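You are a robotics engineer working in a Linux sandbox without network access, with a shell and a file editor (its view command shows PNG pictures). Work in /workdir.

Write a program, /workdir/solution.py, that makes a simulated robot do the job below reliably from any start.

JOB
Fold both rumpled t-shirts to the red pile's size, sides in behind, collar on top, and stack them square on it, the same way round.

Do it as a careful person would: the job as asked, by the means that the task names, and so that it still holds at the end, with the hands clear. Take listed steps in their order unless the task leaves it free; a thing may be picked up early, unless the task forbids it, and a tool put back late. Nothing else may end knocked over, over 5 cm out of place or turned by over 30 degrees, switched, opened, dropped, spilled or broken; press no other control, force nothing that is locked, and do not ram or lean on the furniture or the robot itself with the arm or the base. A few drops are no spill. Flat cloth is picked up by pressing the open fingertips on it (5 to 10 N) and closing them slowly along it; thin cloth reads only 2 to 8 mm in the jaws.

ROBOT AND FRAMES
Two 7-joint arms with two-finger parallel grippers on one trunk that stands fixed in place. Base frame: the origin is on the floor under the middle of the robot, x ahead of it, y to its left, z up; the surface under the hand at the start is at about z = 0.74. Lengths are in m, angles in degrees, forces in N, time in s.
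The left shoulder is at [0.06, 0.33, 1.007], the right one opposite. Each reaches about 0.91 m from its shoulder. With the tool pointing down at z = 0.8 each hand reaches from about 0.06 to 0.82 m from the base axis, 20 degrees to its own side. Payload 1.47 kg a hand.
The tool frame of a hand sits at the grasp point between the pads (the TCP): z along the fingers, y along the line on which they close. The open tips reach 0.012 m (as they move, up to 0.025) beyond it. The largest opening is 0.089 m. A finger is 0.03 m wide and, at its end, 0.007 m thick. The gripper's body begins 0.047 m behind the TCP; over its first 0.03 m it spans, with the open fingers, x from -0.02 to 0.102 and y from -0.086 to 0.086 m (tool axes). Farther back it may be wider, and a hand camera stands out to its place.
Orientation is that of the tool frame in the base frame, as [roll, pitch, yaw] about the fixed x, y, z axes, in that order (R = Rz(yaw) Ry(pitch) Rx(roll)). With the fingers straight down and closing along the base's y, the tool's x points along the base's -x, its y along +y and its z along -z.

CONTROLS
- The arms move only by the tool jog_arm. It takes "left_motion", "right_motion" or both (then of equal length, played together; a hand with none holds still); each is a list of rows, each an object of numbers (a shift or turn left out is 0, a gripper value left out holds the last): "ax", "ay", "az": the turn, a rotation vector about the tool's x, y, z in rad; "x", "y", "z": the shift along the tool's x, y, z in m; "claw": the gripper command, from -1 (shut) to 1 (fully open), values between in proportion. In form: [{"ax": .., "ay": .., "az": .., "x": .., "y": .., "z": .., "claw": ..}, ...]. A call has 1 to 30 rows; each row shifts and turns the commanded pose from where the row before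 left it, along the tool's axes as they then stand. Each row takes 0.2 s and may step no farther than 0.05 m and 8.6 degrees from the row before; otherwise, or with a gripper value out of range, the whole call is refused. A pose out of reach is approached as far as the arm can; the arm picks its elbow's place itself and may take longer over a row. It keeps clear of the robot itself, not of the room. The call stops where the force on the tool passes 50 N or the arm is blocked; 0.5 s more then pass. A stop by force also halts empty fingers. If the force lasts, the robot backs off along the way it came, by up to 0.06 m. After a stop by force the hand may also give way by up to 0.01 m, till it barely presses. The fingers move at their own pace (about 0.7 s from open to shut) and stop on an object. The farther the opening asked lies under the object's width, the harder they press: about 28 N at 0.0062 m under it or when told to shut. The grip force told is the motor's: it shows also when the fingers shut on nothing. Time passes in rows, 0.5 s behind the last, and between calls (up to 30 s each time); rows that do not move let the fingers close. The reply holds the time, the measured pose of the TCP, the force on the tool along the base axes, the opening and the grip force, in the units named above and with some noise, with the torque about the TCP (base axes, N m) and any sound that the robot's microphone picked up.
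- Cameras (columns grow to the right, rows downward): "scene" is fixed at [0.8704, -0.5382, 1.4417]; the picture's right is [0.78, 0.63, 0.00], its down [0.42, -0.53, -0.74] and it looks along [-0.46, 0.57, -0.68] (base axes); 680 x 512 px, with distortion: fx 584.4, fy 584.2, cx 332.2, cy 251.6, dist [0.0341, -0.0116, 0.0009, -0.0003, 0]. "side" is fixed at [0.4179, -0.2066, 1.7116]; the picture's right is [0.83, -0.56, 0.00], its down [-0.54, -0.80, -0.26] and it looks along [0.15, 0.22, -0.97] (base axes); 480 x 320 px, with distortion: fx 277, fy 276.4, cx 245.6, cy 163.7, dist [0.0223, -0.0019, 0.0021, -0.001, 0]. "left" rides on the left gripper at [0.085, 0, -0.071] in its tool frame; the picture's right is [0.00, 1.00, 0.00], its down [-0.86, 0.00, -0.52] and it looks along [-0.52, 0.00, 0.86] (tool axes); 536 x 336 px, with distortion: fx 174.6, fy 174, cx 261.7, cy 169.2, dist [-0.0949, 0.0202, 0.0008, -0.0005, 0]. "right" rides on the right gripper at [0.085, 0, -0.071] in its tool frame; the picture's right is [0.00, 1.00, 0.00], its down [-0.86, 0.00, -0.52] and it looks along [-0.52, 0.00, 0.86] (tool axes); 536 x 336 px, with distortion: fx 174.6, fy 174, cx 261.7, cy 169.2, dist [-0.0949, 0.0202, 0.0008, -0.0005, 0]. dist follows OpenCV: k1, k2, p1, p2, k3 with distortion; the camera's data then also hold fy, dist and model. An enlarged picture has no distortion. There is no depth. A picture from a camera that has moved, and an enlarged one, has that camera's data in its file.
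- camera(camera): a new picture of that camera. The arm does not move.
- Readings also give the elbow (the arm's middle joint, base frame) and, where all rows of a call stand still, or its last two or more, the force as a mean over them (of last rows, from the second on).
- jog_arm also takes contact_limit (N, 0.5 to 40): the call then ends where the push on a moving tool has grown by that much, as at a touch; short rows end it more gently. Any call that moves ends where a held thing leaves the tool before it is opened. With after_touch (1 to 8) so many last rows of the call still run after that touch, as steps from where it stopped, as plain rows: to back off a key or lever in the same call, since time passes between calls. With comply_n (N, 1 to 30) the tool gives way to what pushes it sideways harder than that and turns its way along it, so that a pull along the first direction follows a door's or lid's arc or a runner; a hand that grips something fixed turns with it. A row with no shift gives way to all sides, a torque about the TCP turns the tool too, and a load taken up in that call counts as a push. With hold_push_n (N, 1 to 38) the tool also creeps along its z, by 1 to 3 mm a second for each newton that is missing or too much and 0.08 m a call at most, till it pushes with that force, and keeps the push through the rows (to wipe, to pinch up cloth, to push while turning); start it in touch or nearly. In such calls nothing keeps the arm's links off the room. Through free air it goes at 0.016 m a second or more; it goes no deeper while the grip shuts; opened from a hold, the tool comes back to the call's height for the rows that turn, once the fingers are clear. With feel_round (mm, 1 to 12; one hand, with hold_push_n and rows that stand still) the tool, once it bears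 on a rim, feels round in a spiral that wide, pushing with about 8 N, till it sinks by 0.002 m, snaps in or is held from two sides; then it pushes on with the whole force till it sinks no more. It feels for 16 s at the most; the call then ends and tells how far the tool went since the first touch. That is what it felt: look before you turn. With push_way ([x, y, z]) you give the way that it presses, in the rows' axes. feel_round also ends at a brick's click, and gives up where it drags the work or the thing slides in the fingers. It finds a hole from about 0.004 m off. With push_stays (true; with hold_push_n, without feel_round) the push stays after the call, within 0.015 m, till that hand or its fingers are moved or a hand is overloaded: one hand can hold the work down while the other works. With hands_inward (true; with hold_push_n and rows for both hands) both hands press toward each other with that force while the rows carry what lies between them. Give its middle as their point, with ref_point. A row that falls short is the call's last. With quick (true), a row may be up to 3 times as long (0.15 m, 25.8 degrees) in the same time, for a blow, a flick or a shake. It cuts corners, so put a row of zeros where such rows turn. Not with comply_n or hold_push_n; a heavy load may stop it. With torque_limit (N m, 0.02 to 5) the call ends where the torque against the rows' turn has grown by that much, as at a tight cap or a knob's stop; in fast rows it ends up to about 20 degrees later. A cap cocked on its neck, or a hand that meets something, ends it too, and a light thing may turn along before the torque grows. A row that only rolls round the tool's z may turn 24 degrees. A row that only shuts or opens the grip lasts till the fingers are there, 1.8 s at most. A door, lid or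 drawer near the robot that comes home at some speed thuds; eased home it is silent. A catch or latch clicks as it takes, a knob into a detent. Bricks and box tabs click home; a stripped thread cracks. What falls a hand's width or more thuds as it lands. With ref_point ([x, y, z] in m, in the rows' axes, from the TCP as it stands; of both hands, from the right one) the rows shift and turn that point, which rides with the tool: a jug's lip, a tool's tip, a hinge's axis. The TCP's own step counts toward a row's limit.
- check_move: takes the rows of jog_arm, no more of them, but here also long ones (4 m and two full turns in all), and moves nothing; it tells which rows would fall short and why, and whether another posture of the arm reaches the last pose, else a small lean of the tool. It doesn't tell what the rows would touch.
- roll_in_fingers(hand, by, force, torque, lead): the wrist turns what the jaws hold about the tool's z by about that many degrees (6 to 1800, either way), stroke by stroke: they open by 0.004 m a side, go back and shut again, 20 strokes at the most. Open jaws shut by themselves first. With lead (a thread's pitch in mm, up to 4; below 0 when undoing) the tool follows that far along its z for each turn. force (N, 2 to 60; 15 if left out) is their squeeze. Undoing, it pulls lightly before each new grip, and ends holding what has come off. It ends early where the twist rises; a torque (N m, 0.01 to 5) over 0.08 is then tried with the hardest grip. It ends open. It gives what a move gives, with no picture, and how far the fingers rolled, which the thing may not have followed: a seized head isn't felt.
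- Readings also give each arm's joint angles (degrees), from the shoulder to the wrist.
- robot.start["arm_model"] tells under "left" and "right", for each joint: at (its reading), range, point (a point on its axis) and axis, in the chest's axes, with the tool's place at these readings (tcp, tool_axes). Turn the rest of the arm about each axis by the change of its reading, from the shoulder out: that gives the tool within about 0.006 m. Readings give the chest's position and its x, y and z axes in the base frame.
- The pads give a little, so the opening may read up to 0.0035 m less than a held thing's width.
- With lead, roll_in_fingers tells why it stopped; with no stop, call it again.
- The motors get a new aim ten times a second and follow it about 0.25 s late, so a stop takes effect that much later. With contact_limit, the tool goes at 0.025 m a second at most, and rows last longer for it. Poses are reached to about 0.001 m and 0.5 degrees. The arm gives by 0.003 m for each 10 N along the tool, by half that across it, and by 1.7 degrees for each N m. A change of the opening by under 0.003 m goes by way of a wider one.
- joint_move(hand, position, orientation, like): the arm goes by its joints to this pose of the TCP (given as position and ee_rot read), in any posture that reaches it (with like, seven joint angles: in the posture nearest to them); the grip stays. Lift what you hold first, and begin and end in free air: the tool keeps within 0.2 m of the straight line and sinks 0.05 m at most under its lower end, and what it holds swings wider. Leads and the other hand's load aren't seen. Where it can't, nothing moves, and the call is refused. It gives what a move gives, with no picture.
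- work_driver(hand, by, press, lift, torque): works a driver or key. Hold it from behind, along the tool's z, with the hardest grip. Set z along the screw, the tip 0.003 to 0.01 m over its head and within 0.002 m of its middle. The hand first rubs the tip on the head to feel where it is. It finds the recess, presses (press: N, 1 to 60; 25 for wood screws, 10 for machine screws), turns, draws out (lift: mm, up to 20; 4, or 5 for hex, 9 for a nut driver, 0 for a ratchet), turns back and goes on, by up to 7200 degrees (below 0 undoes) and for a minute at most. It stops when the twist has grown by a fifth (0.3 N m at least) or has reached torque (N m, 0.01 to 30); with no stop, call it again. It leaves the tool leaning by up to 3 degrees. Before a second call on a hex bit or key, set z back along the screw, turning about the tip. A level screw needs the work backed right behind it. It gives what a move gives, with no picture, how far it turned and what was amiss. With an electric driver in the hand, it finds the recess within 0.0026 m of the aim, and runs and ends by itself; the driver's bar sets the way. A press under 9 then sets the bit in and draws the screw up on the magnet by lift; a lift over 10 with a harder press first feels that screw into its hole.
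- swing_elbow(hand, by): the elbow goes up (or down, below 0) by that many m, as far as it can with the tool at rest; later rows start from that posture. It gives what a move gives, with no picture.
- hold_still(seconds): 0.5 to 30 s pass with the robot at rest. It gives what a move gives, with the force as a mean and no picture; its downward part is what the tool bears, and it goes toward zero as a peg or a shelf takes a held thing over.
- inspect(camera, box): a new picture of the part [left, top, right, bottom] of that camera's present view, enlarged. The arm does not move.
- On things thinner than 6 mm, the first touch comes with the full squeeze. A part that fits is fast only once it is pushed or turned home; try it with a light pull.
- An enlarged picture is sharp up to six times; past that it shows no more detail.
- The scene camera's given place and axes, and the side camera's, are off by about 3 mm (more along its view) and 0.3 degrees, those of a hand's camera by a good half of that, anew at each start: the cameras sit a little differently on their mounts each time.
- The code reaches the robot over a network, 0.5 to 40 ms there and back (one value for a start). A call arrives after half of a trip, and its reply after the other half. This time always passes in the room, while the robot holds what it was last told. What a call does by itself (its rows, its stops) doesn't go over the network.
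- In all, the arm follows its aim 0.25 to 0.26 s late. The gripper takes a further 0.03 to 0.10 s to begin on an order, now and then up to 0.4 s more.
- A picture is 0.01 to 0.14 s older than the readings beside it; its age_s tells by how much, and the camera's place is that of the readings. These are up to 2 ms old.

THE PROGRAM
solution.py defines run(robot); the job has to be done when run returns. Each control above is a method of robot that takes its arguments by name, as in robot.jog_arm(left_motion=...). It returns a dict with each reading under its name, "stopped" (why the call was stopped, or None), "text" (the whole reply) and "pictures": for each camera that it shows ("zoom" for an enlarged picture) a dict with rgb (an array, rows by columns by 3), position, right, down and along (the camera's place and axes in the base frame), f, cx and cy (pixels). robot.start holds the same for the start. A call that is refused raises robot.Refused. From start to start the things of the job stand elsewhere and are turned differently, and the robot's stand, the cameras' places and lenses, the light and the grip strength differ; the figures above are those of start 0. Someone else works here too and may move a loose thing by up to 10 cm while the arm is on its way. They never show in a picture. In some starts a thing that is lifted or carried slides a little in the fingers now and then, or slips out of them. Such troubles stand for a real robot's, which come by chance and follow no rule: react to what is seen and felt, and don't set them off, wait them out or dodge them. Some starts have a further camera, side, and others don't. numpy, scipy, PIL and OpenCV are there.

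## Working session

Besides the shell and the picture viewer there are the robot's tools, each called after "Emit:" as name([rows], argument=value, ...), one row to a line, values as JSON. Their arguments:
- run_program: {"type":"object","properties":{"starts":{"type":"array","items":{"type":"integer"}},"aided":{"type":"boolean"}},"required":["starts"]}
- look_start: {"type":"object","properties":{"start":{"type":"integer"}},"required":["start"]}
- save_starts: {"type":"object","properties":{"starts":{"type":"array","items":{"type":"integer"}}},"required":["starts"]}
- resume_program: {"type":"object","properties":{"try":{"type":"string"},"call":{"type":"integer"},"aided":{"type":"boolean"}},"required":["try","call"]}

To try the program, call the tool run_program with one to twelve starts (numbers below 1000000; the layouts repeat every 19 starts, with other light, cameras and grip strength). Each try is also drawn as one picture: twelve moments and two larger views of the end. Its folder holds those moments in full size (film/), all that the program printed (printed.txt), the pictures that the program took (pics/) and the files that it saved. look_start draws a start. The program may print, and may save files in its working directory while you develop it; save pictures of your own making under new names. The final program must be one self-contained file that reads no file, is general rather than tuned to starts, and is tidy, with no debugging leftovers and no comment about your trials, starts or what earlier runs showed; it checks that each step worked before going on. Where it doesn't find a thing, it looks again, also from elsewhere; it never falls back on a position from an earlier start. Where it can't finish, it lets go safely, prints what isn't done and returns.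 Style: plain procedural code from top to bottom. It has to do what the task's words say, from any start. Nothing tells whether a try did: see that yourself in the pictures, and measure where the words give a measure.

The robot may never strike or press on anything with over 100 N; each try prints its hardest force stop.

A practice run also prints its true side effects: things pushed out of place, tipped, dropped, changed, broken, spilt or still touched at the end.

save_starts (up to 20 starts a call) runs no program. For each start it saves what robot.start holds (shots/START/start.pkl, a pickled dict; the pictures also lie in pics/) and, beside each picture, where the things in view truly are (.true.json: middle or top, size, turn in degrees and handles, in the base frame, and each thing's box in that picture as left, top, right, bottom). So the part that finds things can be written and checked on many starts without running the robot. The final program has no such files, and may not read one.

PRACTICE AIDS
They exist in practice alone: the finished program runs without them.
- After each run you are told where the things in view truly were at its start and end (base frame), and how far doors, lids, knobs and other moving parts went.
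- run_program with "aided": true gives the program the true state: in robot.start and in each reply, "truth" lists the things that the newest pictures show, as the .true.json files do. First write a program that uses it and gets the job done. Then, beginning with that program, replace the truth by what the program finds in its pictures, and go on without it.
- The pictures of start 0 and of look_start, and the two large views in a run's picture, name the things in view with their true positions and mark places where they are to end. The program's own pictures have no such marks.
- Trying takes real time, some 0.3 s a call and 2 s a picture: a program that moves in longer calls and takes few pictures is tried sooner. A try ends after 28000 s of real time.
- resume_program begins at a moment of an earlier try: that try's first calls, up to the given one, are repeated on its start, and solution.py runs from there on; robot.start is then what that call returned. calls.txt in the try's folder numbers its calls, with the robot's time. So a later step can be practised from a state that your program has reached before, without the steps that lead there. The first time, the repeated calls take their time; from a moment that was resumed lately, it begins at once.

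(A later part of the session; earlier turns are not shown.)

View /workdir/tmp/all_right.png

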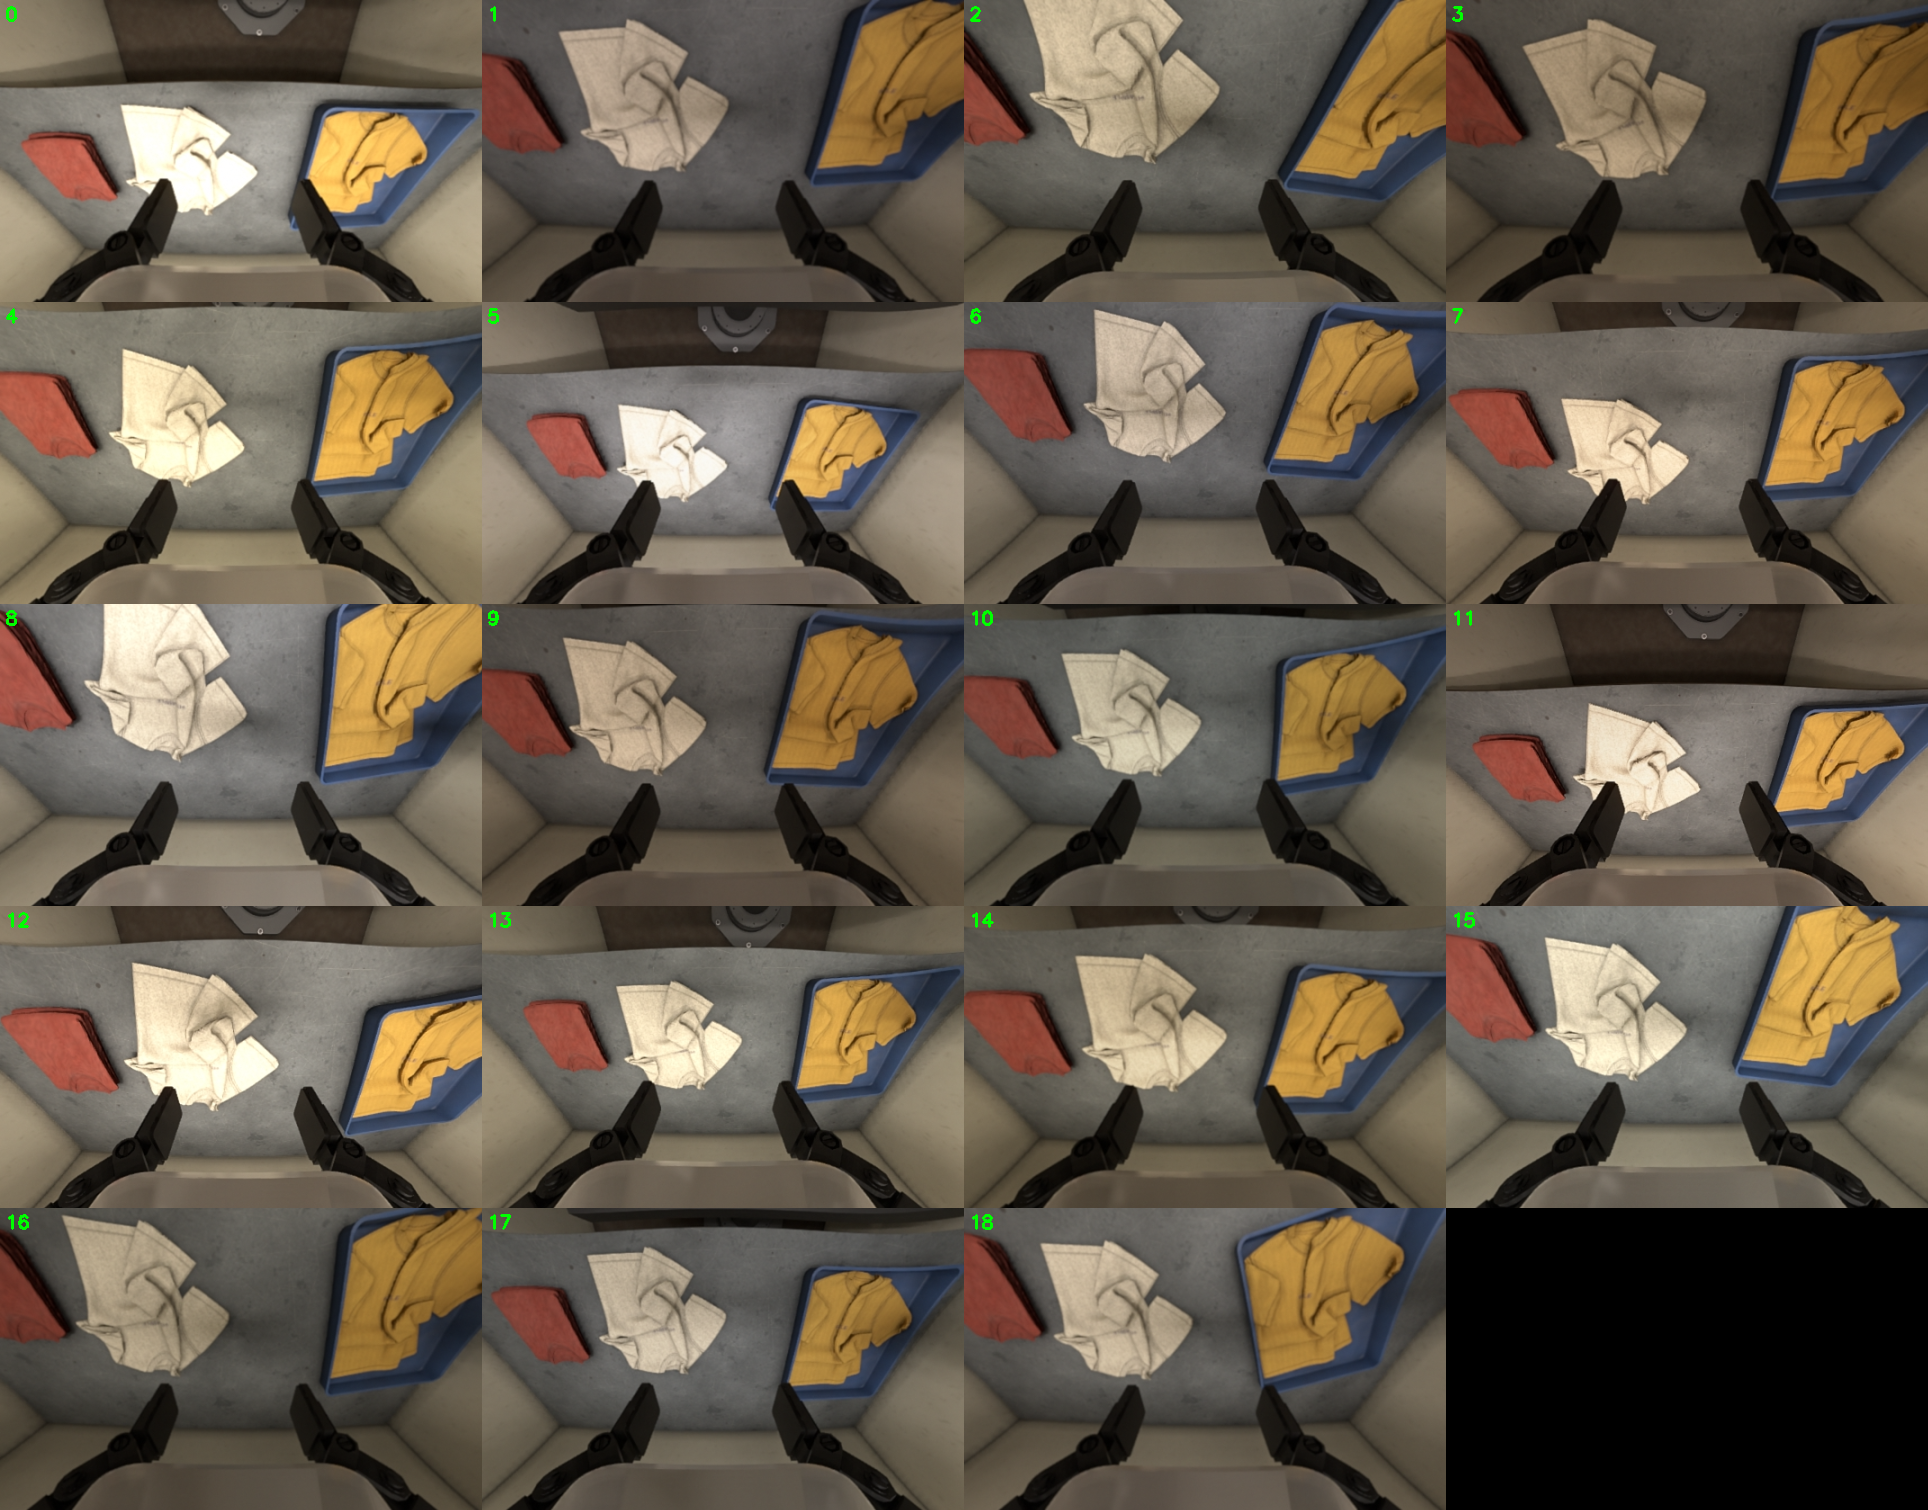

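View /workdir/tmp/all_side.png

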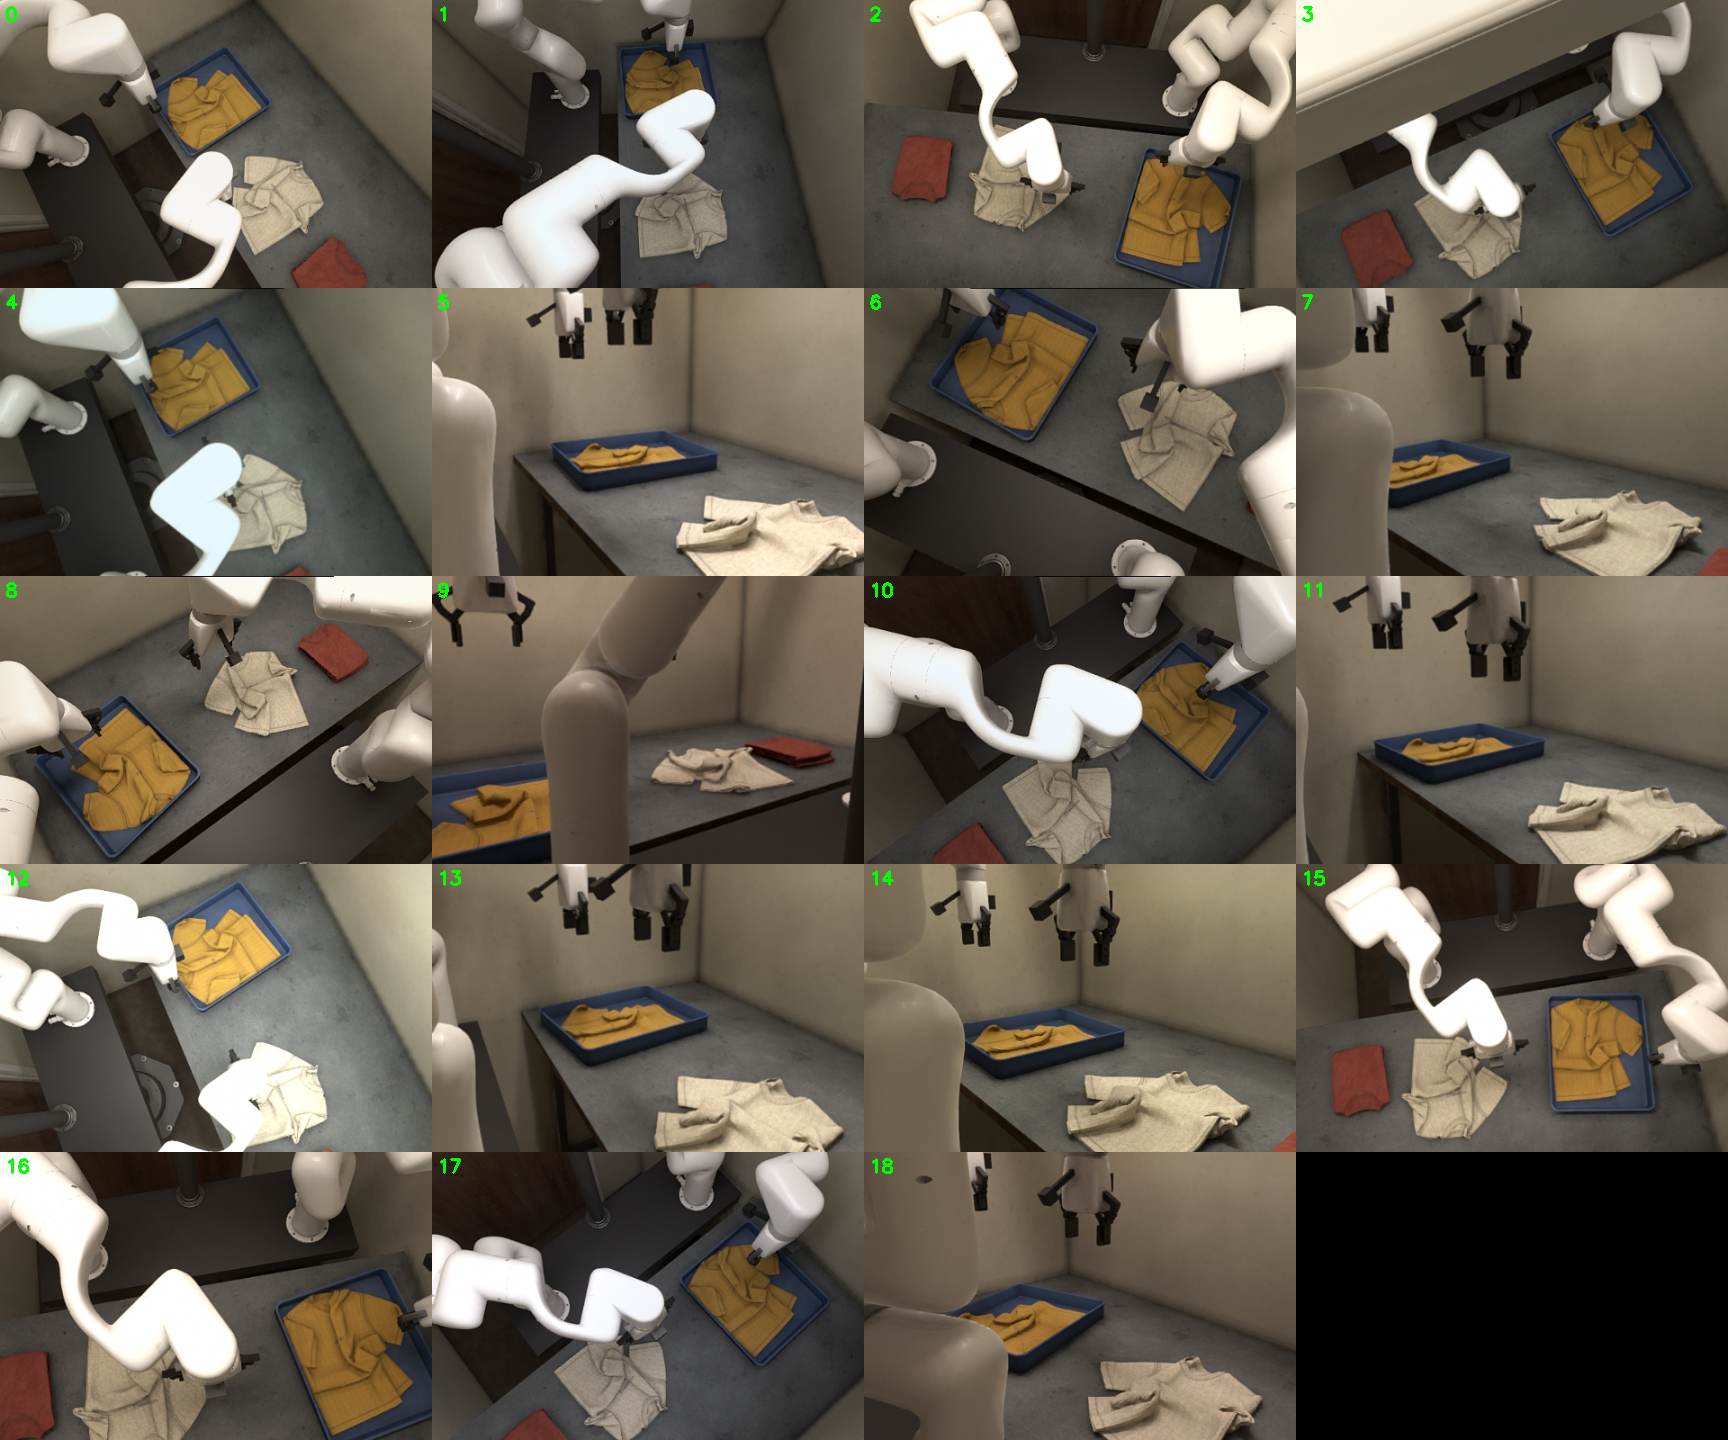

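View /workdir/tmp/all_scene.png

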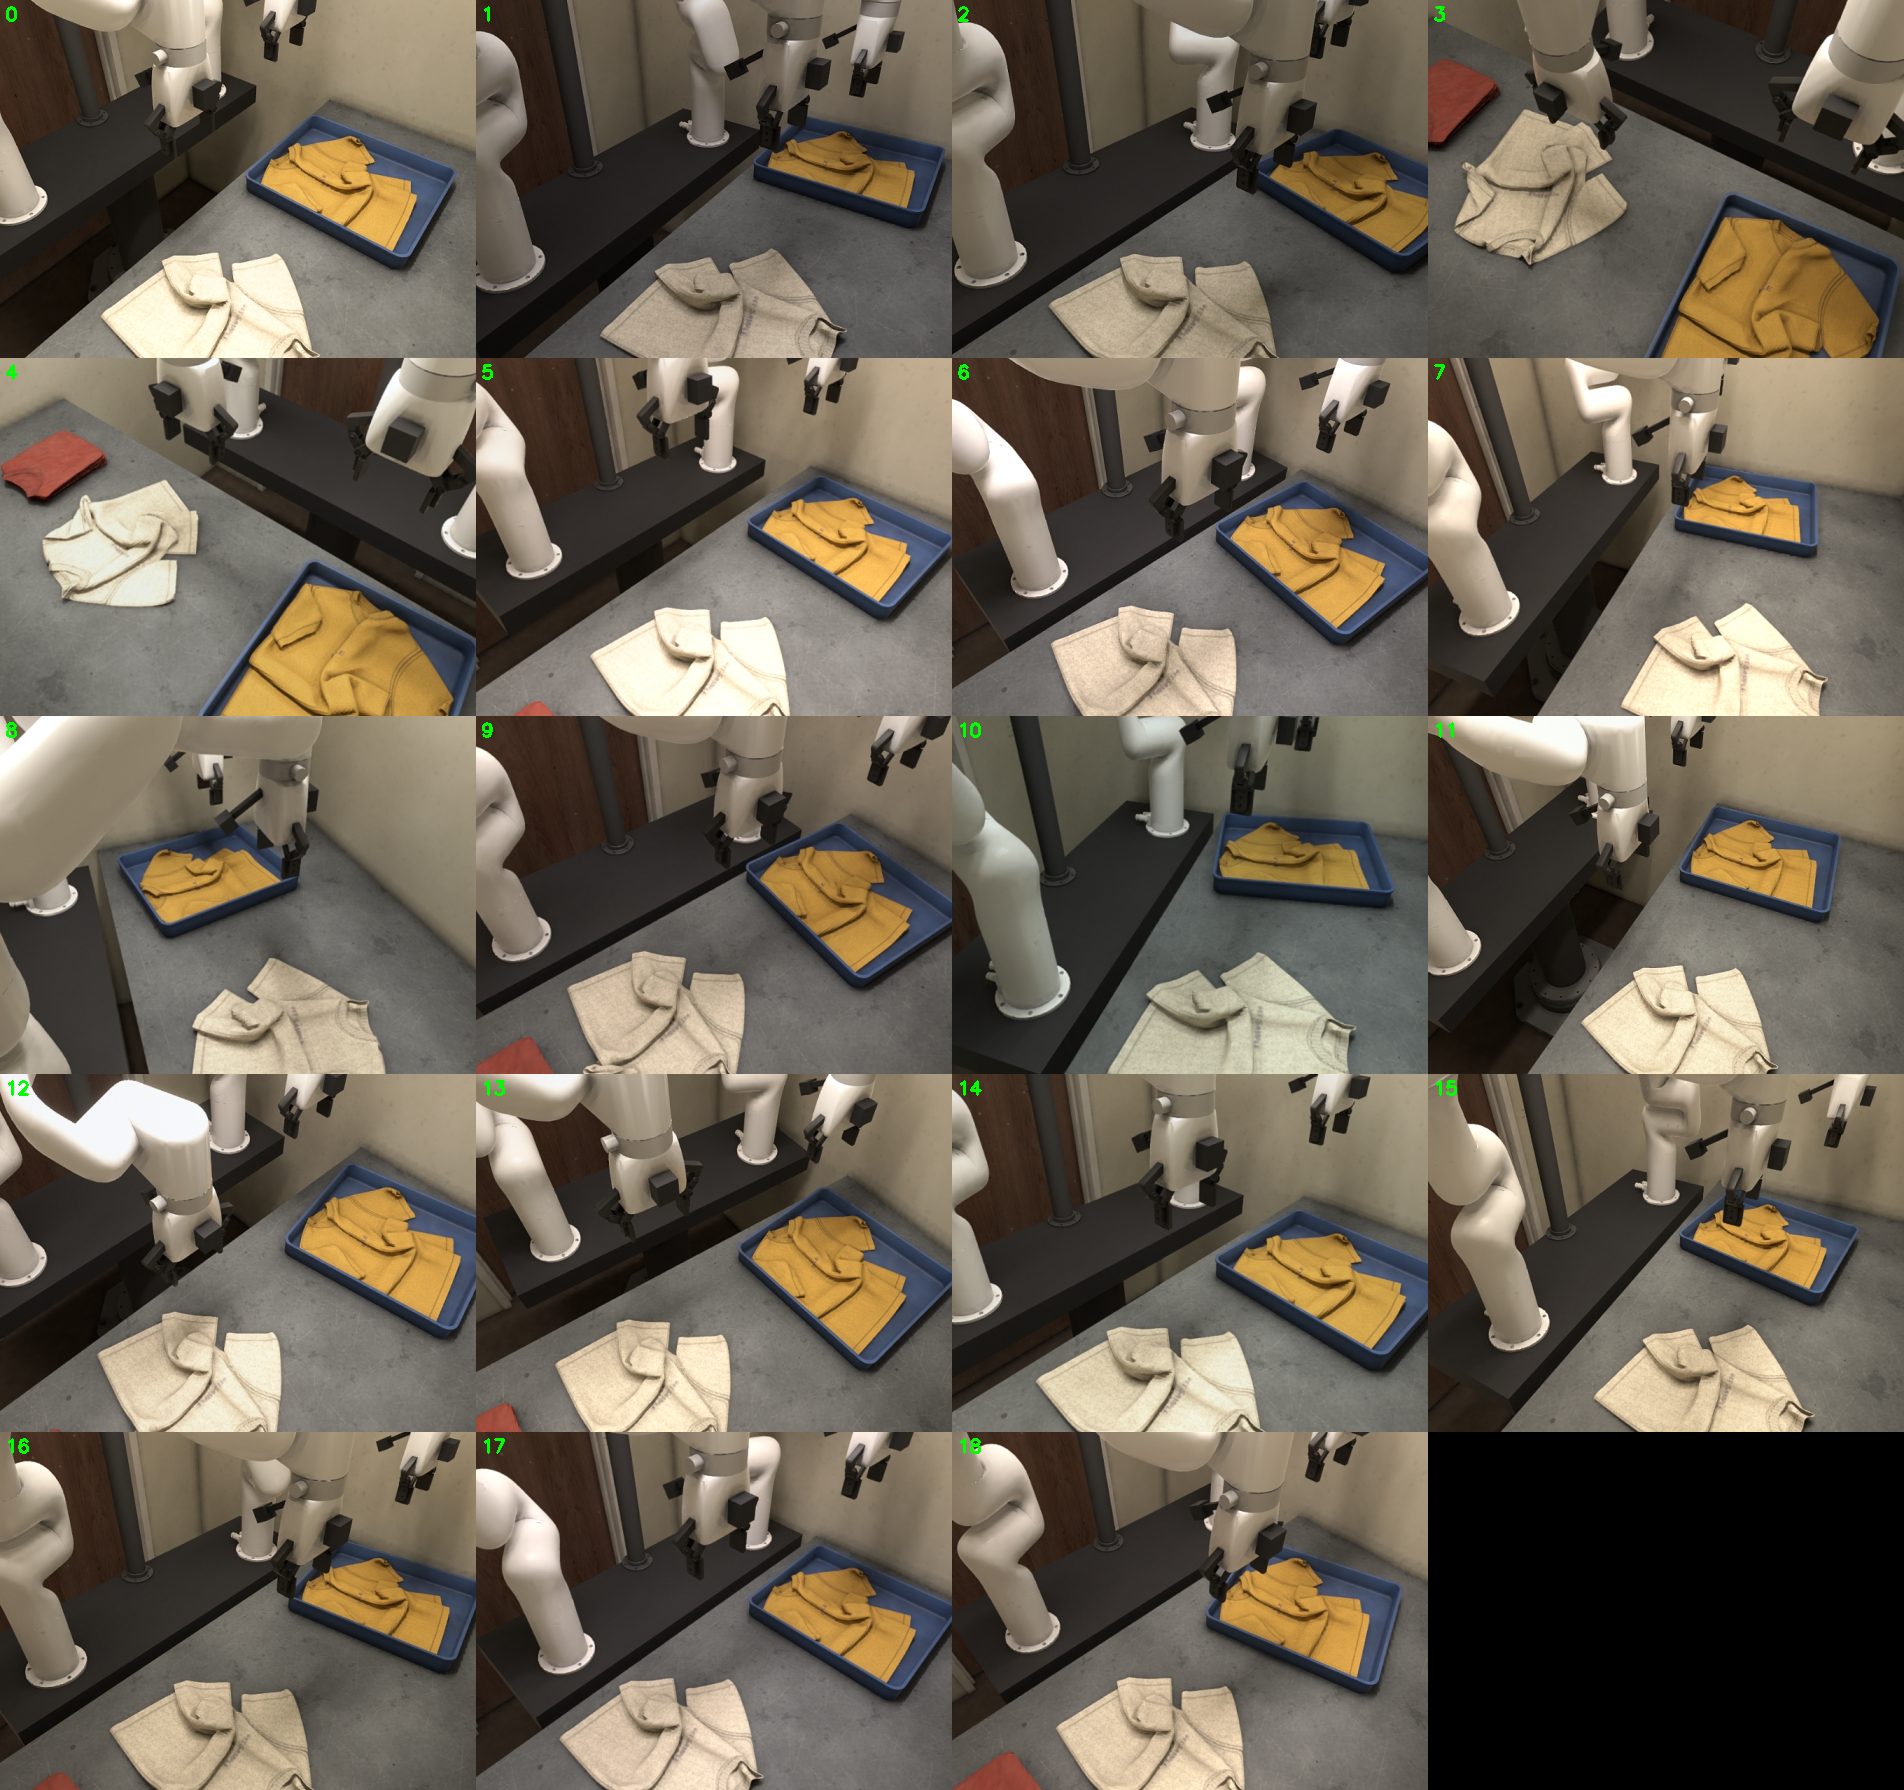

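```bash
cd /workdir; python3 -c "
import json,pickle,glob
for i in range(19):
    th={}
    for f in glob.glob(f'shots/{i}/pics/*.true.json'):
        for t in json.load(open(f))['things']:
            t.pop('box',None); th[t['name']]=t
    d=pickle.load(open(f'shots/{i}/start.pkl','rb'))
    print(i,d['left_position'],d['right_position'],d['chest position'],d['left_joint angles'],d['right_joint angles'])
    for t in th.values(): print('    ',t)
"
```

```text
0 [0.4217, 0.1909, 1.0497] [0.4429, -0.1346, 1.0075] [-0.0001, 0.0001, 1.0068] [38.8, -18.5, -15.1, 121.4, -4.9, 76.6, -154.5] [60.9, -10.6, -31.5, 119.9, -5.9, 69.3, -148.0]
     {'name': 'yellow t-shirt', 'centre': [0.612, 0.185, 0.753], 'corners': [[0.794, 0.06, 0.747], [0.741, 0.316, 0.747], [0.523, 0.354, 0.75], [0.473, 0.052, 0.753]], 'top_z': 0.787}
     {'name': 'cream t-shirt', 'centre': [0.611, -0.268, 0.751], 'corners': [[0.785, -0.208, 0.757], [0.511, -0.145, 0.742], [0.436, -0.388, 0.743], [0.756, -0.385, 0.748]], 'top_z': 0.795}
     {'name': 'sample basket', 'centre': [0.628, 0.205, 0.765], 'size': [0.33, 0.39, 0.05], 'yaw': -89.0, 'tilt': 0, 'foot_top_z': [0.74, 0.79]}
1 [0.4746, 0.3501, 0.9858] [0.4617, -0.033, 1.0254] [0.0, 0.0001, 1.0071] [-57.6, -17.9, 49.7, 125.3, 14.9, 67.1, 164.7] [27.7, 4.1, 9.2, 102.5, -0.7, 73.4, -143.0]
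     {'name': 'yellow t-shirt', 'centre': [0.452, 0.355, 0.753], 'corners': [[0.638, 0.236, 0.747], [0.577, 0.49, 0.747], [0.358, 0.52, 0.75], [0.318, 0.217, 0.753]], 'top_z': 0.787}
     {'name': 'cream t-shirt', 'centre': [0.474, -0.202, 0.751], 'corners': [[0.639, -0.12, 0.757], [0.36, -0.092, 0.742], [0.315, -0.342, 0.743], [0.632, -0.3, 0.748]], 'top_z': 0.795}
     {'name': 'sample basket', 'centre': [0.467, 0.375, 0.765], 'size': [0.33, 0.39, 0.05], 'yaw': -87.0, 'tilt': 0, 'foot_top_z': [0.74, 0.79]}
2 [0.371, 0.2764, 1.0822] [0.4594, -0.0561, 0.9875] [-0.0001, -0.0001, 1.0071] [52.4, -38.1, -29.3, 126.3, -17.7, 88.2, -150.9] [29.1, 2.1, 5.5, 111.1, -0.2, 66.8, -145.4]
     {'name': 'yellow t-shirt', 'centre': [0.46, 0.326, 0.753], 'corners': [[0.614, 0.427, 0.747], [0.408, 0.509, 0.75], [0.297, 0.224, 0.753], [0.612, 0.165, 0.747]], 'top_z': 0.787}
     {'name': 'cream t-shirt', 'centre': [0.408, -0.21, 0.751], 'corners': [[0.585, -0.159, 0.757], [0.314, -0.082, 0.742], [0.226, -0.32, 0.743], [0.546, -0.334, 0.748]], 'top_z': 0.795}
     {'name': 'sample basket', 'centre': [0.48, 0.341, 0.765], 'size': [0.33, 0.39, 0.05], 'yaw': -101.0, 'tilt': 0, 'foot_top_z': [0.74, 0.79]}
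3 [0.4098, 0.2153, 1.0937] [0.4923, -0.1183, 1.0061] [0.0, 0.0001, 1.0071] [58.7, -25.8, -31.2, 116.8, -13.1, 85.8, -148.9] [15.9, 0.9, 10.3, 109.4, -0.2, 69.7, -153.7]
     {'name': 'yellow t-shirt', 'centre': [0.517, 0.254, 0.753], 'corners': [[0.708, 0.141, 0.747], [0.638, 0.393, 0.747], [0.409, 0.407, 0.749], [0.388, 0.112, 0.753]], 'top_z': 0.787}
     {'name': 'cream t-shirt', 'centre': [0.512, -0.255, 0.751], 'corners': [[0.682, -0.33, 0.748], [0.664, -0.151, 0.757], [0.383, -0.163, 0.742], [0.375, -0.417, 0.743]], 'top_z': 0.795}
     {'name': 'sample basket', 'centre': [0.532, 0.274, 0.765], 'size': [0.33, 0.39, 0.05], 'yaw': -86.0, 'tilt': 0, 'foot_top_z': [0.74, 0.79]}
4 [0.4133, 0.2082, 1.0931] [0.4805, -0.0964, 1.0541] [0.0001, 0.0, 1.0069] [50.3, -22.6, -24.8, 116.1, -9.3, 84.7, -152.0] [25.0, 0.3, 4.1, 102.3, 0.0, 77.5, -150.9]
     {'name': 'yellow t-shirt', 'centre': [0.532, 0.259, 0.753], 'corners': [[0.723, 0.147, 0.747], [0.651, 0.399, 0.747], [0.423, 0.411, 0.749], [0.404, 0.116, 0.753]], 'top_z': 0.787}
     {'name': 'cream t-shirt', 'centre': [0.557, -0.258, 0.751], 'corners': [[0.74, -0.236, 0.757], [0.486, -0.116, 0.742], [0.361, -0.338, 0.743], [0.673, -0.403, 0.748]], 'top_z': 0.795}
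     {'name': 'sample basket', 'centre': [0.547, 0.279, 0.765], 'size': [0.33, 0.39, 0.05], 'yaw': -85.0, 'tilt': 0, 'foot_top_z': [0.74, 0.79]}
5 [0.4155, 0.2896, 1.0584] [0.3742, -0.1159, 1.0932] [-0.0, -0.0, 1.0071] [29.4, -25.1, -18.4, 124.8, -7.8, 79.3, -165.9] [60.3, -20.5, -21.0, 115.1, -7.2, 84.1, -138.8]
     {'name': 'yellow t-shirt', 'centre': [0.553, 0.234, 0.753], 'corners': [[0.692, 0.354, 0.747], [0.468, 0.401, 0.749], [0.404, 0.112, 0.753], [0.724, 0.095, 0.747]], 'top_z': 0.787}
     {'name': 'cream t-shirt', 'centre': [0.564, -0.277, 0.751], 'corners': [[0.742, -0.227, 0.757], [0.472, -0.148, 0.742], [0.383, -0.386, 0.743], [0.702, -0.402, 0.748]], 'top_z': 0.795}
     {'name': 'sample basket', 'centre': [0.57, 0.252, 0.765], 'size': [0.33, 0.39, 0.05], 'yaw': -94.0, 'tilt': 0, 'foot_top_z': [0.74, 0.79]}
6 [0.4125, 0.2098, 1.0505] [0.4246, -0.1841, 1.0764] [0.0002, -0.0001, 1.007] [25.2, -20.9, -5.4, 123.9, -2.0, 76.9, -159.3] [82.5, -27.7, -47.5, 115.3, -20.2, 84.6, -139.5]
     {'name': 'yellow t-shirt', 'centre': [0.43, 0.181, 0.753], 'corners': [[0.573, 0.296, 0.747], [0.361, 0.359, 0.75], [0.277, 0.065, 0.753], [0.596, 0.035, 0.747]], 'top_z': 0.787}
     {'name': 'cream t-shirt', 'centre': [0.426, -0.305, 0.751], 'corners': [[0.607, -0.27, 0.757], [0.344, -0.169, 0.742], [0.235, -0.399, 0.743], [0.552, -0.441, 0.748]], 'top_z': 0.795}
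     {'name': 'sample basket', 'centre': [0.448, 0.198, 0.765], 'size': [0.33, 0.39, 0.05], 'yaw': -96.0, 'tilt': 0, 'foot_top_z': [0.74, 0.79]}
7 [0.3913, 0.2471, 1.0936] [0.4477, -0.1166, 1.0487] [0.0001, 0.0001, 1.0071] [37.3, -27.9, -17.4, 121.1, -8.1, 85.7, -157.6] [36.0, -7.2, -6.7, 111.3, -0.9, 75.8, -150.4]
     {'name': 'yellow t-shirt', 'centre': [0.518, 0.258, 0.753], 'corners': [[0.705, 0.14, 0.747], [0.642, 0.394, 0.747], [0.423, 0.423, 0.75], [0.385, 0.12, 0.753]], 'top_z': 0.787}
     {'name': 'cream t-shirt', 'centre': [0.603, -0.29, 0.751], 'corners': [[0.776, -0.227, 0.757], [0.501, -0.169, 0.742], [0.43, -0.413, 0.743], [0.749, -0.404, 0.749]], 'top_z': 0.795}
     {'name': 'sample basket', 'centre': [0.533, 0.278, 0.765], 'size': [0.33, 0.39, 0.05], 'yaw': -87.0, 'tilt': 0, 'foot_top_z': [0.74, 0.79]}
8 [0.4861, 0.2966, 0.9892] [0.4811, -0.0925, 1.0381] [-0.0001, 0.0, 1.0069] [61.2, -15.0, -52.2, 122.5, -12.8, 67.3, -165.0] [25.3, 0.8, 4.2, 104.3, -0.1, 74.9, -150.5]
     {'name': 'yellow t-shirt', 'centre': [0.449, 0.251, 0.753], 'corners': [[0.649, 0.158, 0.747], [0.555, 0.402, 0.747], [0.334, 0.403, 0.75], [0.334, 0.098, 0.753]], 'top_z': 0.787}
     {'name': 'cream t-shirt', 'centre': [0.441, -0.249, 0.751], 'corners': [[0.625, -0.24, 0.757], [0.38, -0.103, 0.742], [0.24, -0.315, 0.743], [0.547, -0.401, 0.748]], 'top_z': 0.795}
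     {'name': 'sample basket', 'centre': [0.462, 0.273, 0.765], 'size': [0.33, 0.39, 0.05], 'yaw': -80.0, 'tilt': 0, 'foot_top_z': [0.74, 0.79]}
9 [0.4143, 0.3656, 1.0934] [0.3904, 0.0286, 1.0618] [-0.0, 0.0002, 1.007] [-64.4, -35.2, 41.5, 117.9, 22.4, 89.9, 151.5] [42.4, 1.7, 5.0, 99.4, -0.1, 78.9, -132.5]
     {'name': 'yellow t-shirt', 'centre': [0.403, 0.327, 0.753], 'corners': [[0.542, 0.447, 0.747], [0.319, 0.494, 0.749], [0.254, 0.206, 0.753], [0.574, 0.188, 0.747]], 'top_z': 0.787}
     {'name': 'cream t-shirt', 'centre': [0.422, -0.192, 0.751], 'corners': [[0.599, -0.14, 0.757], [0.328, -0.064, 0.742], [0.241, -0.303, 0.743], [0.56, -0.315, 0.748]], 'top_z': 0.795}
     {'name': 'sample basket', 'centre': [0.42, 0.345, 0.765], 'size': [0.33, 0.39, 0.05], 'yaw': -94.0, 'tilt': 0, 'foot_top_z': [0.74, 0.79]}
10 [0.422, 0.19, 1.0745] [0.373, -0.1191, 1.0737] [0.0, -0.0, 1.0068] [38.4, -18.3, -14.5, 117.2, -4.6, 80.6, -154.6] [61.9, -21.6, -22.8, 119.0, -8.3, 81.2, -138.1]
     {'name': 'yellow t-shirt', 'centre': [0.427, 0.23, 0.753], 'corners': [[0.627, 0.138, 0.747], [0.532, 0.381, 0.747], [0.304, 0.371, 0.749], [0.313, 0.076, 0.753]], 'top_z': 0.787}
     {'name': 'cream t-shirt', 'centre': [0.427, -0.306, 0.751], 'corners': [[0.598, -0.237, 0.757], [0.321, -0.188, 0.742], [0.258, -0.434, 0.743], [0.577, -0.415, 0.748]], 'top_z': 0.795}
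     {'name': 'sample basket', 'centre': [0.439, 0.252, 0.765], 'size': [0.33, 0.39, 0.05], 'yaw': -80.0, 'tilt': 0, 'foot_top_z': [0.74, 0.79]}
11 [0.3979, 0.2364, 1.0667] [0.4439, -0.1313, 1.0203] [0.0001, -0.0001, 1.0068] [35.9, -26.2, -16.1, 124.5, -7.1, 80.8, -157.5] [55.2, -9.9, -25.8, 117.6, -4.5, 71.3, -148.8]
     {'name': 'yellow t-shirt', 'centre': [0.605, 0.277, 0.753], 'corners': [[0.793, 0.162, 0.747], [0.727, 0.415, 0.747], [0.507, 0.441, 0.75], [0.473, 0.138, 0.753]], 'top_z': 0.787}
     {'name': 'cream t-shirt', 'centre': [0.629, -0.263, 0.751], 'corners': [[0.812, -0.246, 0.757], [0.561, -0.12, 0.742], [0.43, -0.338, 0.743], [0.741, -0.411, 0.748]], 'top_z': 0.795}
     {'name': 'sample basket', 'centre': [0.62, 0.298, 0.765], 'size': [0.33, 0.39, 0.05], 'yaw': -86.0, 'tilt': 0, 'foot_top_z': [0.74, 0.79]}
12 [0.4043, 0.2253, 1.0453] [0.4763, -0.1326, 0.9862] [0.0001, -0.0001, 1.0071] [50.9, -26.8, -27.5, 126.5, -12.3, 77.9, -151.4] [21.5, -2.4, 3.8, 116.4, 0.2, 66.0, -154.7]
     {'name': 'yellow t-shirt', 'centre': [0.601, 0.312, 0.753], 'corners': [[0.802, 0.22, 0.747], [0.706, 0.463, 0.747], [0.478, 0.453, 0.749], [0.488, 0.157, 0.753]], 'top_z': 0.787}
     {'name': 'cream t-shirt', 'centre': [0.563, -0.223, 0.751], 'corners': [[0.744, -0.184, 0.757], [0.479, -0.089, 0.742], [0.375, -0.321, 0.743], [0.693, -0.356, 0.748]], 'top_z': 0.795}
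     {'name': 'sample basket', 'centre': [0.614, 0.334, 0.765], 'size': [0.33, 0.39, 0.05], 'yaw': -80.0, 'tilt': 0, 'foot_top_z': [0.74, 0.79]}
13 [0.412, 0.2108, 1.0453] [0.4215, -0.1916, 1.0868] [0.0, -0.0001, 1.007] [25.0, -21.0, -5.3, 124.8, -1.9, 76.1, -159.5] [81.7, -28.8, -46.4, 114.3, -20.5, 86.7, -139.6]
     {'name': 'yellow t-shirt', 'centre': [0.521, 0.192, 0.753], 'corners': [[0.714, 0.085, 0.747], [0.636, 0.334, 0.747], [0.416, 0.351, 0.75], [0.396, 0.046, 0.753]], 'top_z': 0.787}
     {'name': 'cream t-shirt', 'centre': [0.536, -0.313, 0.751], 'corners': [[0.704, -0.235, 0.757], [0.425, -0.201, 0.742], [0.374, -0.45, 0.743], [0.692, -0.415, 0.748]], 'top_z': 0.795}
     {'name': 'sample basket', 'centre': [0.535, 0.212, 0.765], 'size': [0.33, 0.39, 0.05], 'yaw': -84.0, 'tilt': 0, 'foot_top_z': [0.74, 0.79]}
14 [0.4467, 0.3572, 1.0315] [0.4544, -0.088, 1.026] [0.0001, -0.0001, 1.007] [-56.8, -26.0, 43.7, 123.7, 18.3, 76.4, 159.5] [26.1, -3.0, 5.3, 110.6, 0.3, 72.4, -148.7]
     {'name': 'yellow t-shirt', 'centre': [0.543, 0.234, 0.753], 'corners': [[0.678, 0.358, 0.747], [0.463, 0.407, 0.75], [0.398, 0.108, 0.753], [0.719, 0.1, 0.747]], 'top_z': 0.787}
     {'name': 'cream t-shirt', 'centre': [0.513, -0.215, 0.751], 'corners': [[0.686, -0.151, 0.757], [0.41, -0.094, 0.742], [0.34, -0.338, 0.743], [0.66, -0.329, 0.749]], 'top_z': 0.795}
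     {'name': 'sample basket', 'centre': [0.56, 0.253, 0.765], 'size': [0.33, 0.39, 0.05], 'yaw': -92.0, 'tilt': 0, 'foot_top_z': [0.74, 0.79]}
15 [0.5411, 0.3567, 1.031] [0.4502, -0.1065, 1.0509] [0.0001, -0.0001, 1.007] [-101.9, -26.1, 84.3, 104.5, 26.5, 79.4, 156.5] [31.0, -5.8, -1.1, 109.5, -0.1, 76.2, -150.1]
     {'name': 'yellow t-shirt', 'centre': [0.435, 0.21, 0.753], 'corners': [[0.584, 0.318, 0.747], [0.375, 0.392, 0.75], [0.277, 0.102, 0.753], [0.594, 0.057, 0.747]], 'top_z': 0.787}
     {'name': 'cream t-shirt', 'centre': [0.486, -0.285, 0.751], 'corners': [[0.664, -0.24, 0.757], [0.396, -0.154, 0.742], [0.301, -0.39, 0.743], [0.62, -0.414, 0.748]], 'top_z': 0.795}
     {'name': 'sample basket', 'centre': [0.454, 0.227, 0.765], 'size': [0.33, 0.39, 0.05], 'yaw': -99.0, 'tilt': 0, 'foot_top_z': [0.74, 0.79]}
16 [0.4412, 0.4133, 1.0274] [0.4622, -0.0242, 1.0272] [0.0001, 0.0001, 1.0069] [-60.2, -23.4, 40.6, 123.9, 15.5, 74.8, 153.8] [24.7, 5.3, 13.2, 100.9, -1.3, 74.0, -141.8]
     {'name': 'yellow t-shirt', 'centre': [0.452, 0.341, 0.753], 'corners': [[0.651, 0.244, 0.747], [0.561, 0.49, 0.747], [0.34, 0.495, 0.75], [0.335, 0.189, 0.753]], 'top_z': 0.787}
     {'name': 'cream t-shirt', 'centre': [0.461, -0.228, 0.751], 'corners': [[0.637, -0.175, 0.757], [0.366, -0.102, 0.742], [0.282, -0.342, 0.743], [0.601, -0.351, 0.749]], 'top_z': 0.795}
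     {'name': 'sample basket', 'centre': [0.465, 0.363, 0.765], 'size': [0.33, 0.39, 0.05], 'yaw': -81.0, 'tilt': 0, 'foot_top_z': [0.74, 0.79]}
17 [0.408, 0.2184, 1.0917] [0.3621, -0.1488, 1.0835] [-0.0001, 0.0, 1.0071] [26.6, -21.9, -7.0, 117.9, -2.6, 83.8, -159.6] [59.1, -26.7, -21.7, 121.2, -9.6, 83.9, -139.4]
     {'name': 'yellow t-shirt', 'centre': [0.444, 0.209, 0.753], 'corners': [[0.628, 0.086, 0.747], [0.572, 0.342, 0.747], [0.345, 0.367, 0.749], [0.308, 0.074, 0.753]], 'top_z': 0.787}
     {'name': 'cream t-shirt', 'centre': [0.401, -0.317, 0.751], 'corners': [[0.569, -0.239, 0.757], [0.289, -0.205, 0.742], [0.24, -0.454, 0.743], [0.557, -0.418, 0.748]], 'top_z': 0.795}
     {'name': 'sample basket', 'centre': [0.46, 0.229, 0.765], 'size': [0.33, 0.39, 0.05], 'yaw': -89.0, 'tilt': 0, 'foot_top_z': [0.74, 0.79]}
18 [0.3776, 0.2676, 1.0823] [0.4561, -0.0789, 1.0463] [0.0002, -0.0001, 1.0071] [30.4, -31.2, -14.1, 125.7, -7.3, 84.7, -161.1] [27.1, -2.0, 5.2, 106.2, 0.2, 75.9, -147.7]
     {'name': 'yellow t-shirt', 'centre': [0.446, 0.179, 0.753], 'corners': [[0.658, 0.116, 0.747], [0.529, 0.343, 0.747], [0.31, 0.313, 0.75], [0.355, 0.011, 0.753]], 'top_z': 0.787}
     {'name': 'cream t-shirt', 'centre': [0.484, -0.289, 0.751], 'corners': [[0.657, -0.224, 0.757], [0.381, -0.169, 0.742], [0.312, -0.414, 0.743], [0.632, -0.402, 0.748]], 'top_z': 0.795}
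     {'name': 'sample basket', 'centre': [0.456, 0.203, 0.765], 'size': [0.33, 0.39, 0.05], 'yaw': -72.0, 'tilt': 0, 'foot_top_z': [0.74, 0.79]}
```

```bash
cd /workdir; cat > solution.py <<'E'
import time
import numpy as np
from scipy.spatial.transform import Rotation as Rot

def down(yaw=0.0, lean=0.0):
    return (Rot.from_euler('z', yaw, degrees=True) * Rot.from_euler('y', 180 + lean, degrees=True)).as_matrix()

def run(robot):
    st = dict(robot.start)
    def pose(h):
        return np.array(st[h + '_position']), Rot.from_euler('xyz', st[h + '_ee_rot'], degrees=True).as_matrix()
    def move(**goals):
        n = 1
        for h, (p, R) in goals.items():
            p0, R0 = pose(h)
            n = max(n, int(np.ceil(np.linalg.norm(np.array(p) - p0) / 0.045)), int(np.ceil(Rot.from_matrix(R0.T @ R).magnitude() / 0.14)))
        args = {}
        for h, (p, R) in goals.items():
            p0, R0 = pose(h)
            w = Rot.from_matrix(R0.T @ R).as_rotvec() / n
            rows = []
            Rc = R0
            for i in range(n):
                d = Rc.T @ (np.array(p) - p0) / n
                rows.append(dict(x=d[0], y=d[1], z=d[2], ax=w[0], ay=w[1], az=w[2]))
                Rc = Rc @ Rot.from_rotvec(w).as_matrix()
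            args[h + '_motion'] = [{k: float(v) for k, v in r.items()} for r in rows]
        t = time.time()
        r = robot.jog_arm(**args)
        print('jog', n, time.time() - t, list(r['pictures']))
        print(r['text'])
        st.update(r)
    def shot(c, box=None):
        t = time.time()
        r = robot.camera(camera=c) if box is None else robot.inspect(camera=c, box=box)
        print('shot', c, time.time() - t, {k: {a: (b if a != 'rgb' else b.shape) for a, b in v.items()} for k, v in r['pictures'].items()})
        print(r['text'])
    move(left=([0.52, 0.22, 1.1], down(0, 10)), right=([0.52, -0.28, 1.1], down(0, 10)))
    shot('left'); shot('right')
    shot('left', [160, 40, 370, 200]); shot('right', [160, 40, 370, 200])
    move(right=([0.52, -0.58, 1.0], down(0, 10)))
    shot('right'); shot('right', [160, 40, 370, 200])
    move(right=([0.62, -0.58, 0.95], down(0, 25)))
    shot('right'); shot('right', [160, 40, 370, 200])
    move(right=([0.45, -0.58, 0.85], down(0, -20)))
    shot('right'); shot('right', [160, 40, 370, 200])
E
```

```text
(no output)
```

Emit:
run_program(starts=[4], aided=true)

```text
start 4: the program ran to its end; ended at 9 s after 14 calls; force stops 0; side effects: none; picture: runs/003_start4/film.png
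truly, at the start (base frame, m): yellow t-shirt middle [0.532, 0.259, 0.753]; cream t-shirt middle [0.557, -0.258, 0.751]; sample basket middle [0.547, 0.279, 0.765], turned -85.0 degrees
truly, at the end (base frame, m): yellow t-shirt middle [0.532, 0.259, 0.753]; cream t-shirt middle [0.557, -0.258, 0.751]; folded red t-shirt middle [0.516, -0.575, 0.771], turned -89.0 degrees; folded red t-shirt middle [0.515, -0.583, 0.75], turned -91.0 degrees; sample basket middle [0.547, 0.279, 0.765], turned -85.0 degrees
is at the shoulder); short by 0.013 m and 2.0 degrees)
right joints allow a turn about the tool's z of: [350.0, 0.0]
chest position: [0.0001, 0.0, 1.0069]
chest axes: [[1.0, 0.0, 0.0], [0.0, 1.0, 0.0], [0.0, 0.0, 1.0]]
shot right 1.1200051307678223 {'right': {'position': array([ 0.5167, -0.582 ,  1.0661]), 'right': array([ 0.0058,  1.    , -0.0013]), 'down': array([ 0.9762, -0.0053,  0.2169]), 'along': array([ 0.2169, -0.0025, -0.9762]), 'f': 174.6, 'cx': 261.7, 'cy': 169.2, 'fy': 174.0, 'dist': array([-0.0949,  0.0202,  0.0008, -0.0005,  0.    ]), 'model': 'radial', 'age_s': 0.043, 'rgb': (336, 536, 3)}}
taken
shot right 0.8355576992034912 {'zoom': {'position': array([ 0.5167, -0.582 ,  1.0661]), 'right': array([ 0.0057,  1.    , -0.0013]), 'down': array([ 0.9762, -0.0053,  0.2169]), 'along': array([ 0.2169, -0.0025, -0.9762]), 'f': 333.8, 'cx': 260.2, 'cy': 270.4, 'age_s': 0.02, 'rgb': (332, 536, 3)}}
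1.91 times; it has an f, cx and cy of its own
jog 5 1.7856757640838623 []
t: 9.1
left_position: [0.52, 0.2201, 1.0992]
left_ee_rot: [180.0, -10.0, -180.0]
left_contact_force: [0.3, 0.3, 0.4]
left_torque: [-0.03, 0.01, 0.02]
left_width: 0.0888
left_grip_force: 0.0
left_joint angles: [44.2, 10.2, -36.4, 83.4, 7.4, 98.3, -171.9]
left_elbow: [0.1478, 0.2864, 1.2874]
right_position: [0.4505, -0.5785, 0.8509]
right_ee_rot: [179.9, 20.0, -179.9]
right_contact_force: [0.8, 0.2, -0.3]
right_torque: [-0.06, 0.0, 0.03]
right_width: 0.089
right_grip_force: 0.0
right_joint angles: [-119.3, 104.9, 103.2, 135.9, -96.1, 90.3, -166.3]
right_elbow: [-0.0346, -0.6038, 0.9447]
right joints allow a turn about the tool's z of: [340.0, 0.0]
chest position: [0.0001, 0.0001, 1.0069]
chest axes: [[1.0, -0.0001, 0.0], [0.0001, 1.0, -0.0001], [0.0, 0.0001, 1.0]]
shot right 1.1585147380828857 {'right': {'position': array([ 0.3461, -0.5796,  0.8882]), 'right': array([-0.0044,  1.    ,  0.002 ]), 'down': array([0.6268, 0.0013, 0.7792]), 'along': array([ 0.7792,  0.0047, -0.6268]), 'f': 174.6, 'cx': 261.7, 'cy': 169.2, 'fy': 174.0, 'dist': array([-0.0949,  0.0202,  0.0008, -0.0005,  0.    ]), 'model': 'radial', 'age_s': 0.033, 'rgb': (336, 536, 3)}}
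taken
shot right 0.7483506202697754 {'zoom': {'position': array([ 0.346 , -0.5798,  0.8882]), 'right': array([-0.004,  1.   ,  0.002]), 'down': array([0.6268, 0.0009, 0.7792]), 'along': array([ 0.7791,  0.0044, -0.6268]), 'f': 333.8, 'cx': 260.2, 'cy': 270.4, 'age_s': 0.043, 'rgb': (332, 536, 3)}}
1.91 times; it has an f, cx and cy of its own
```

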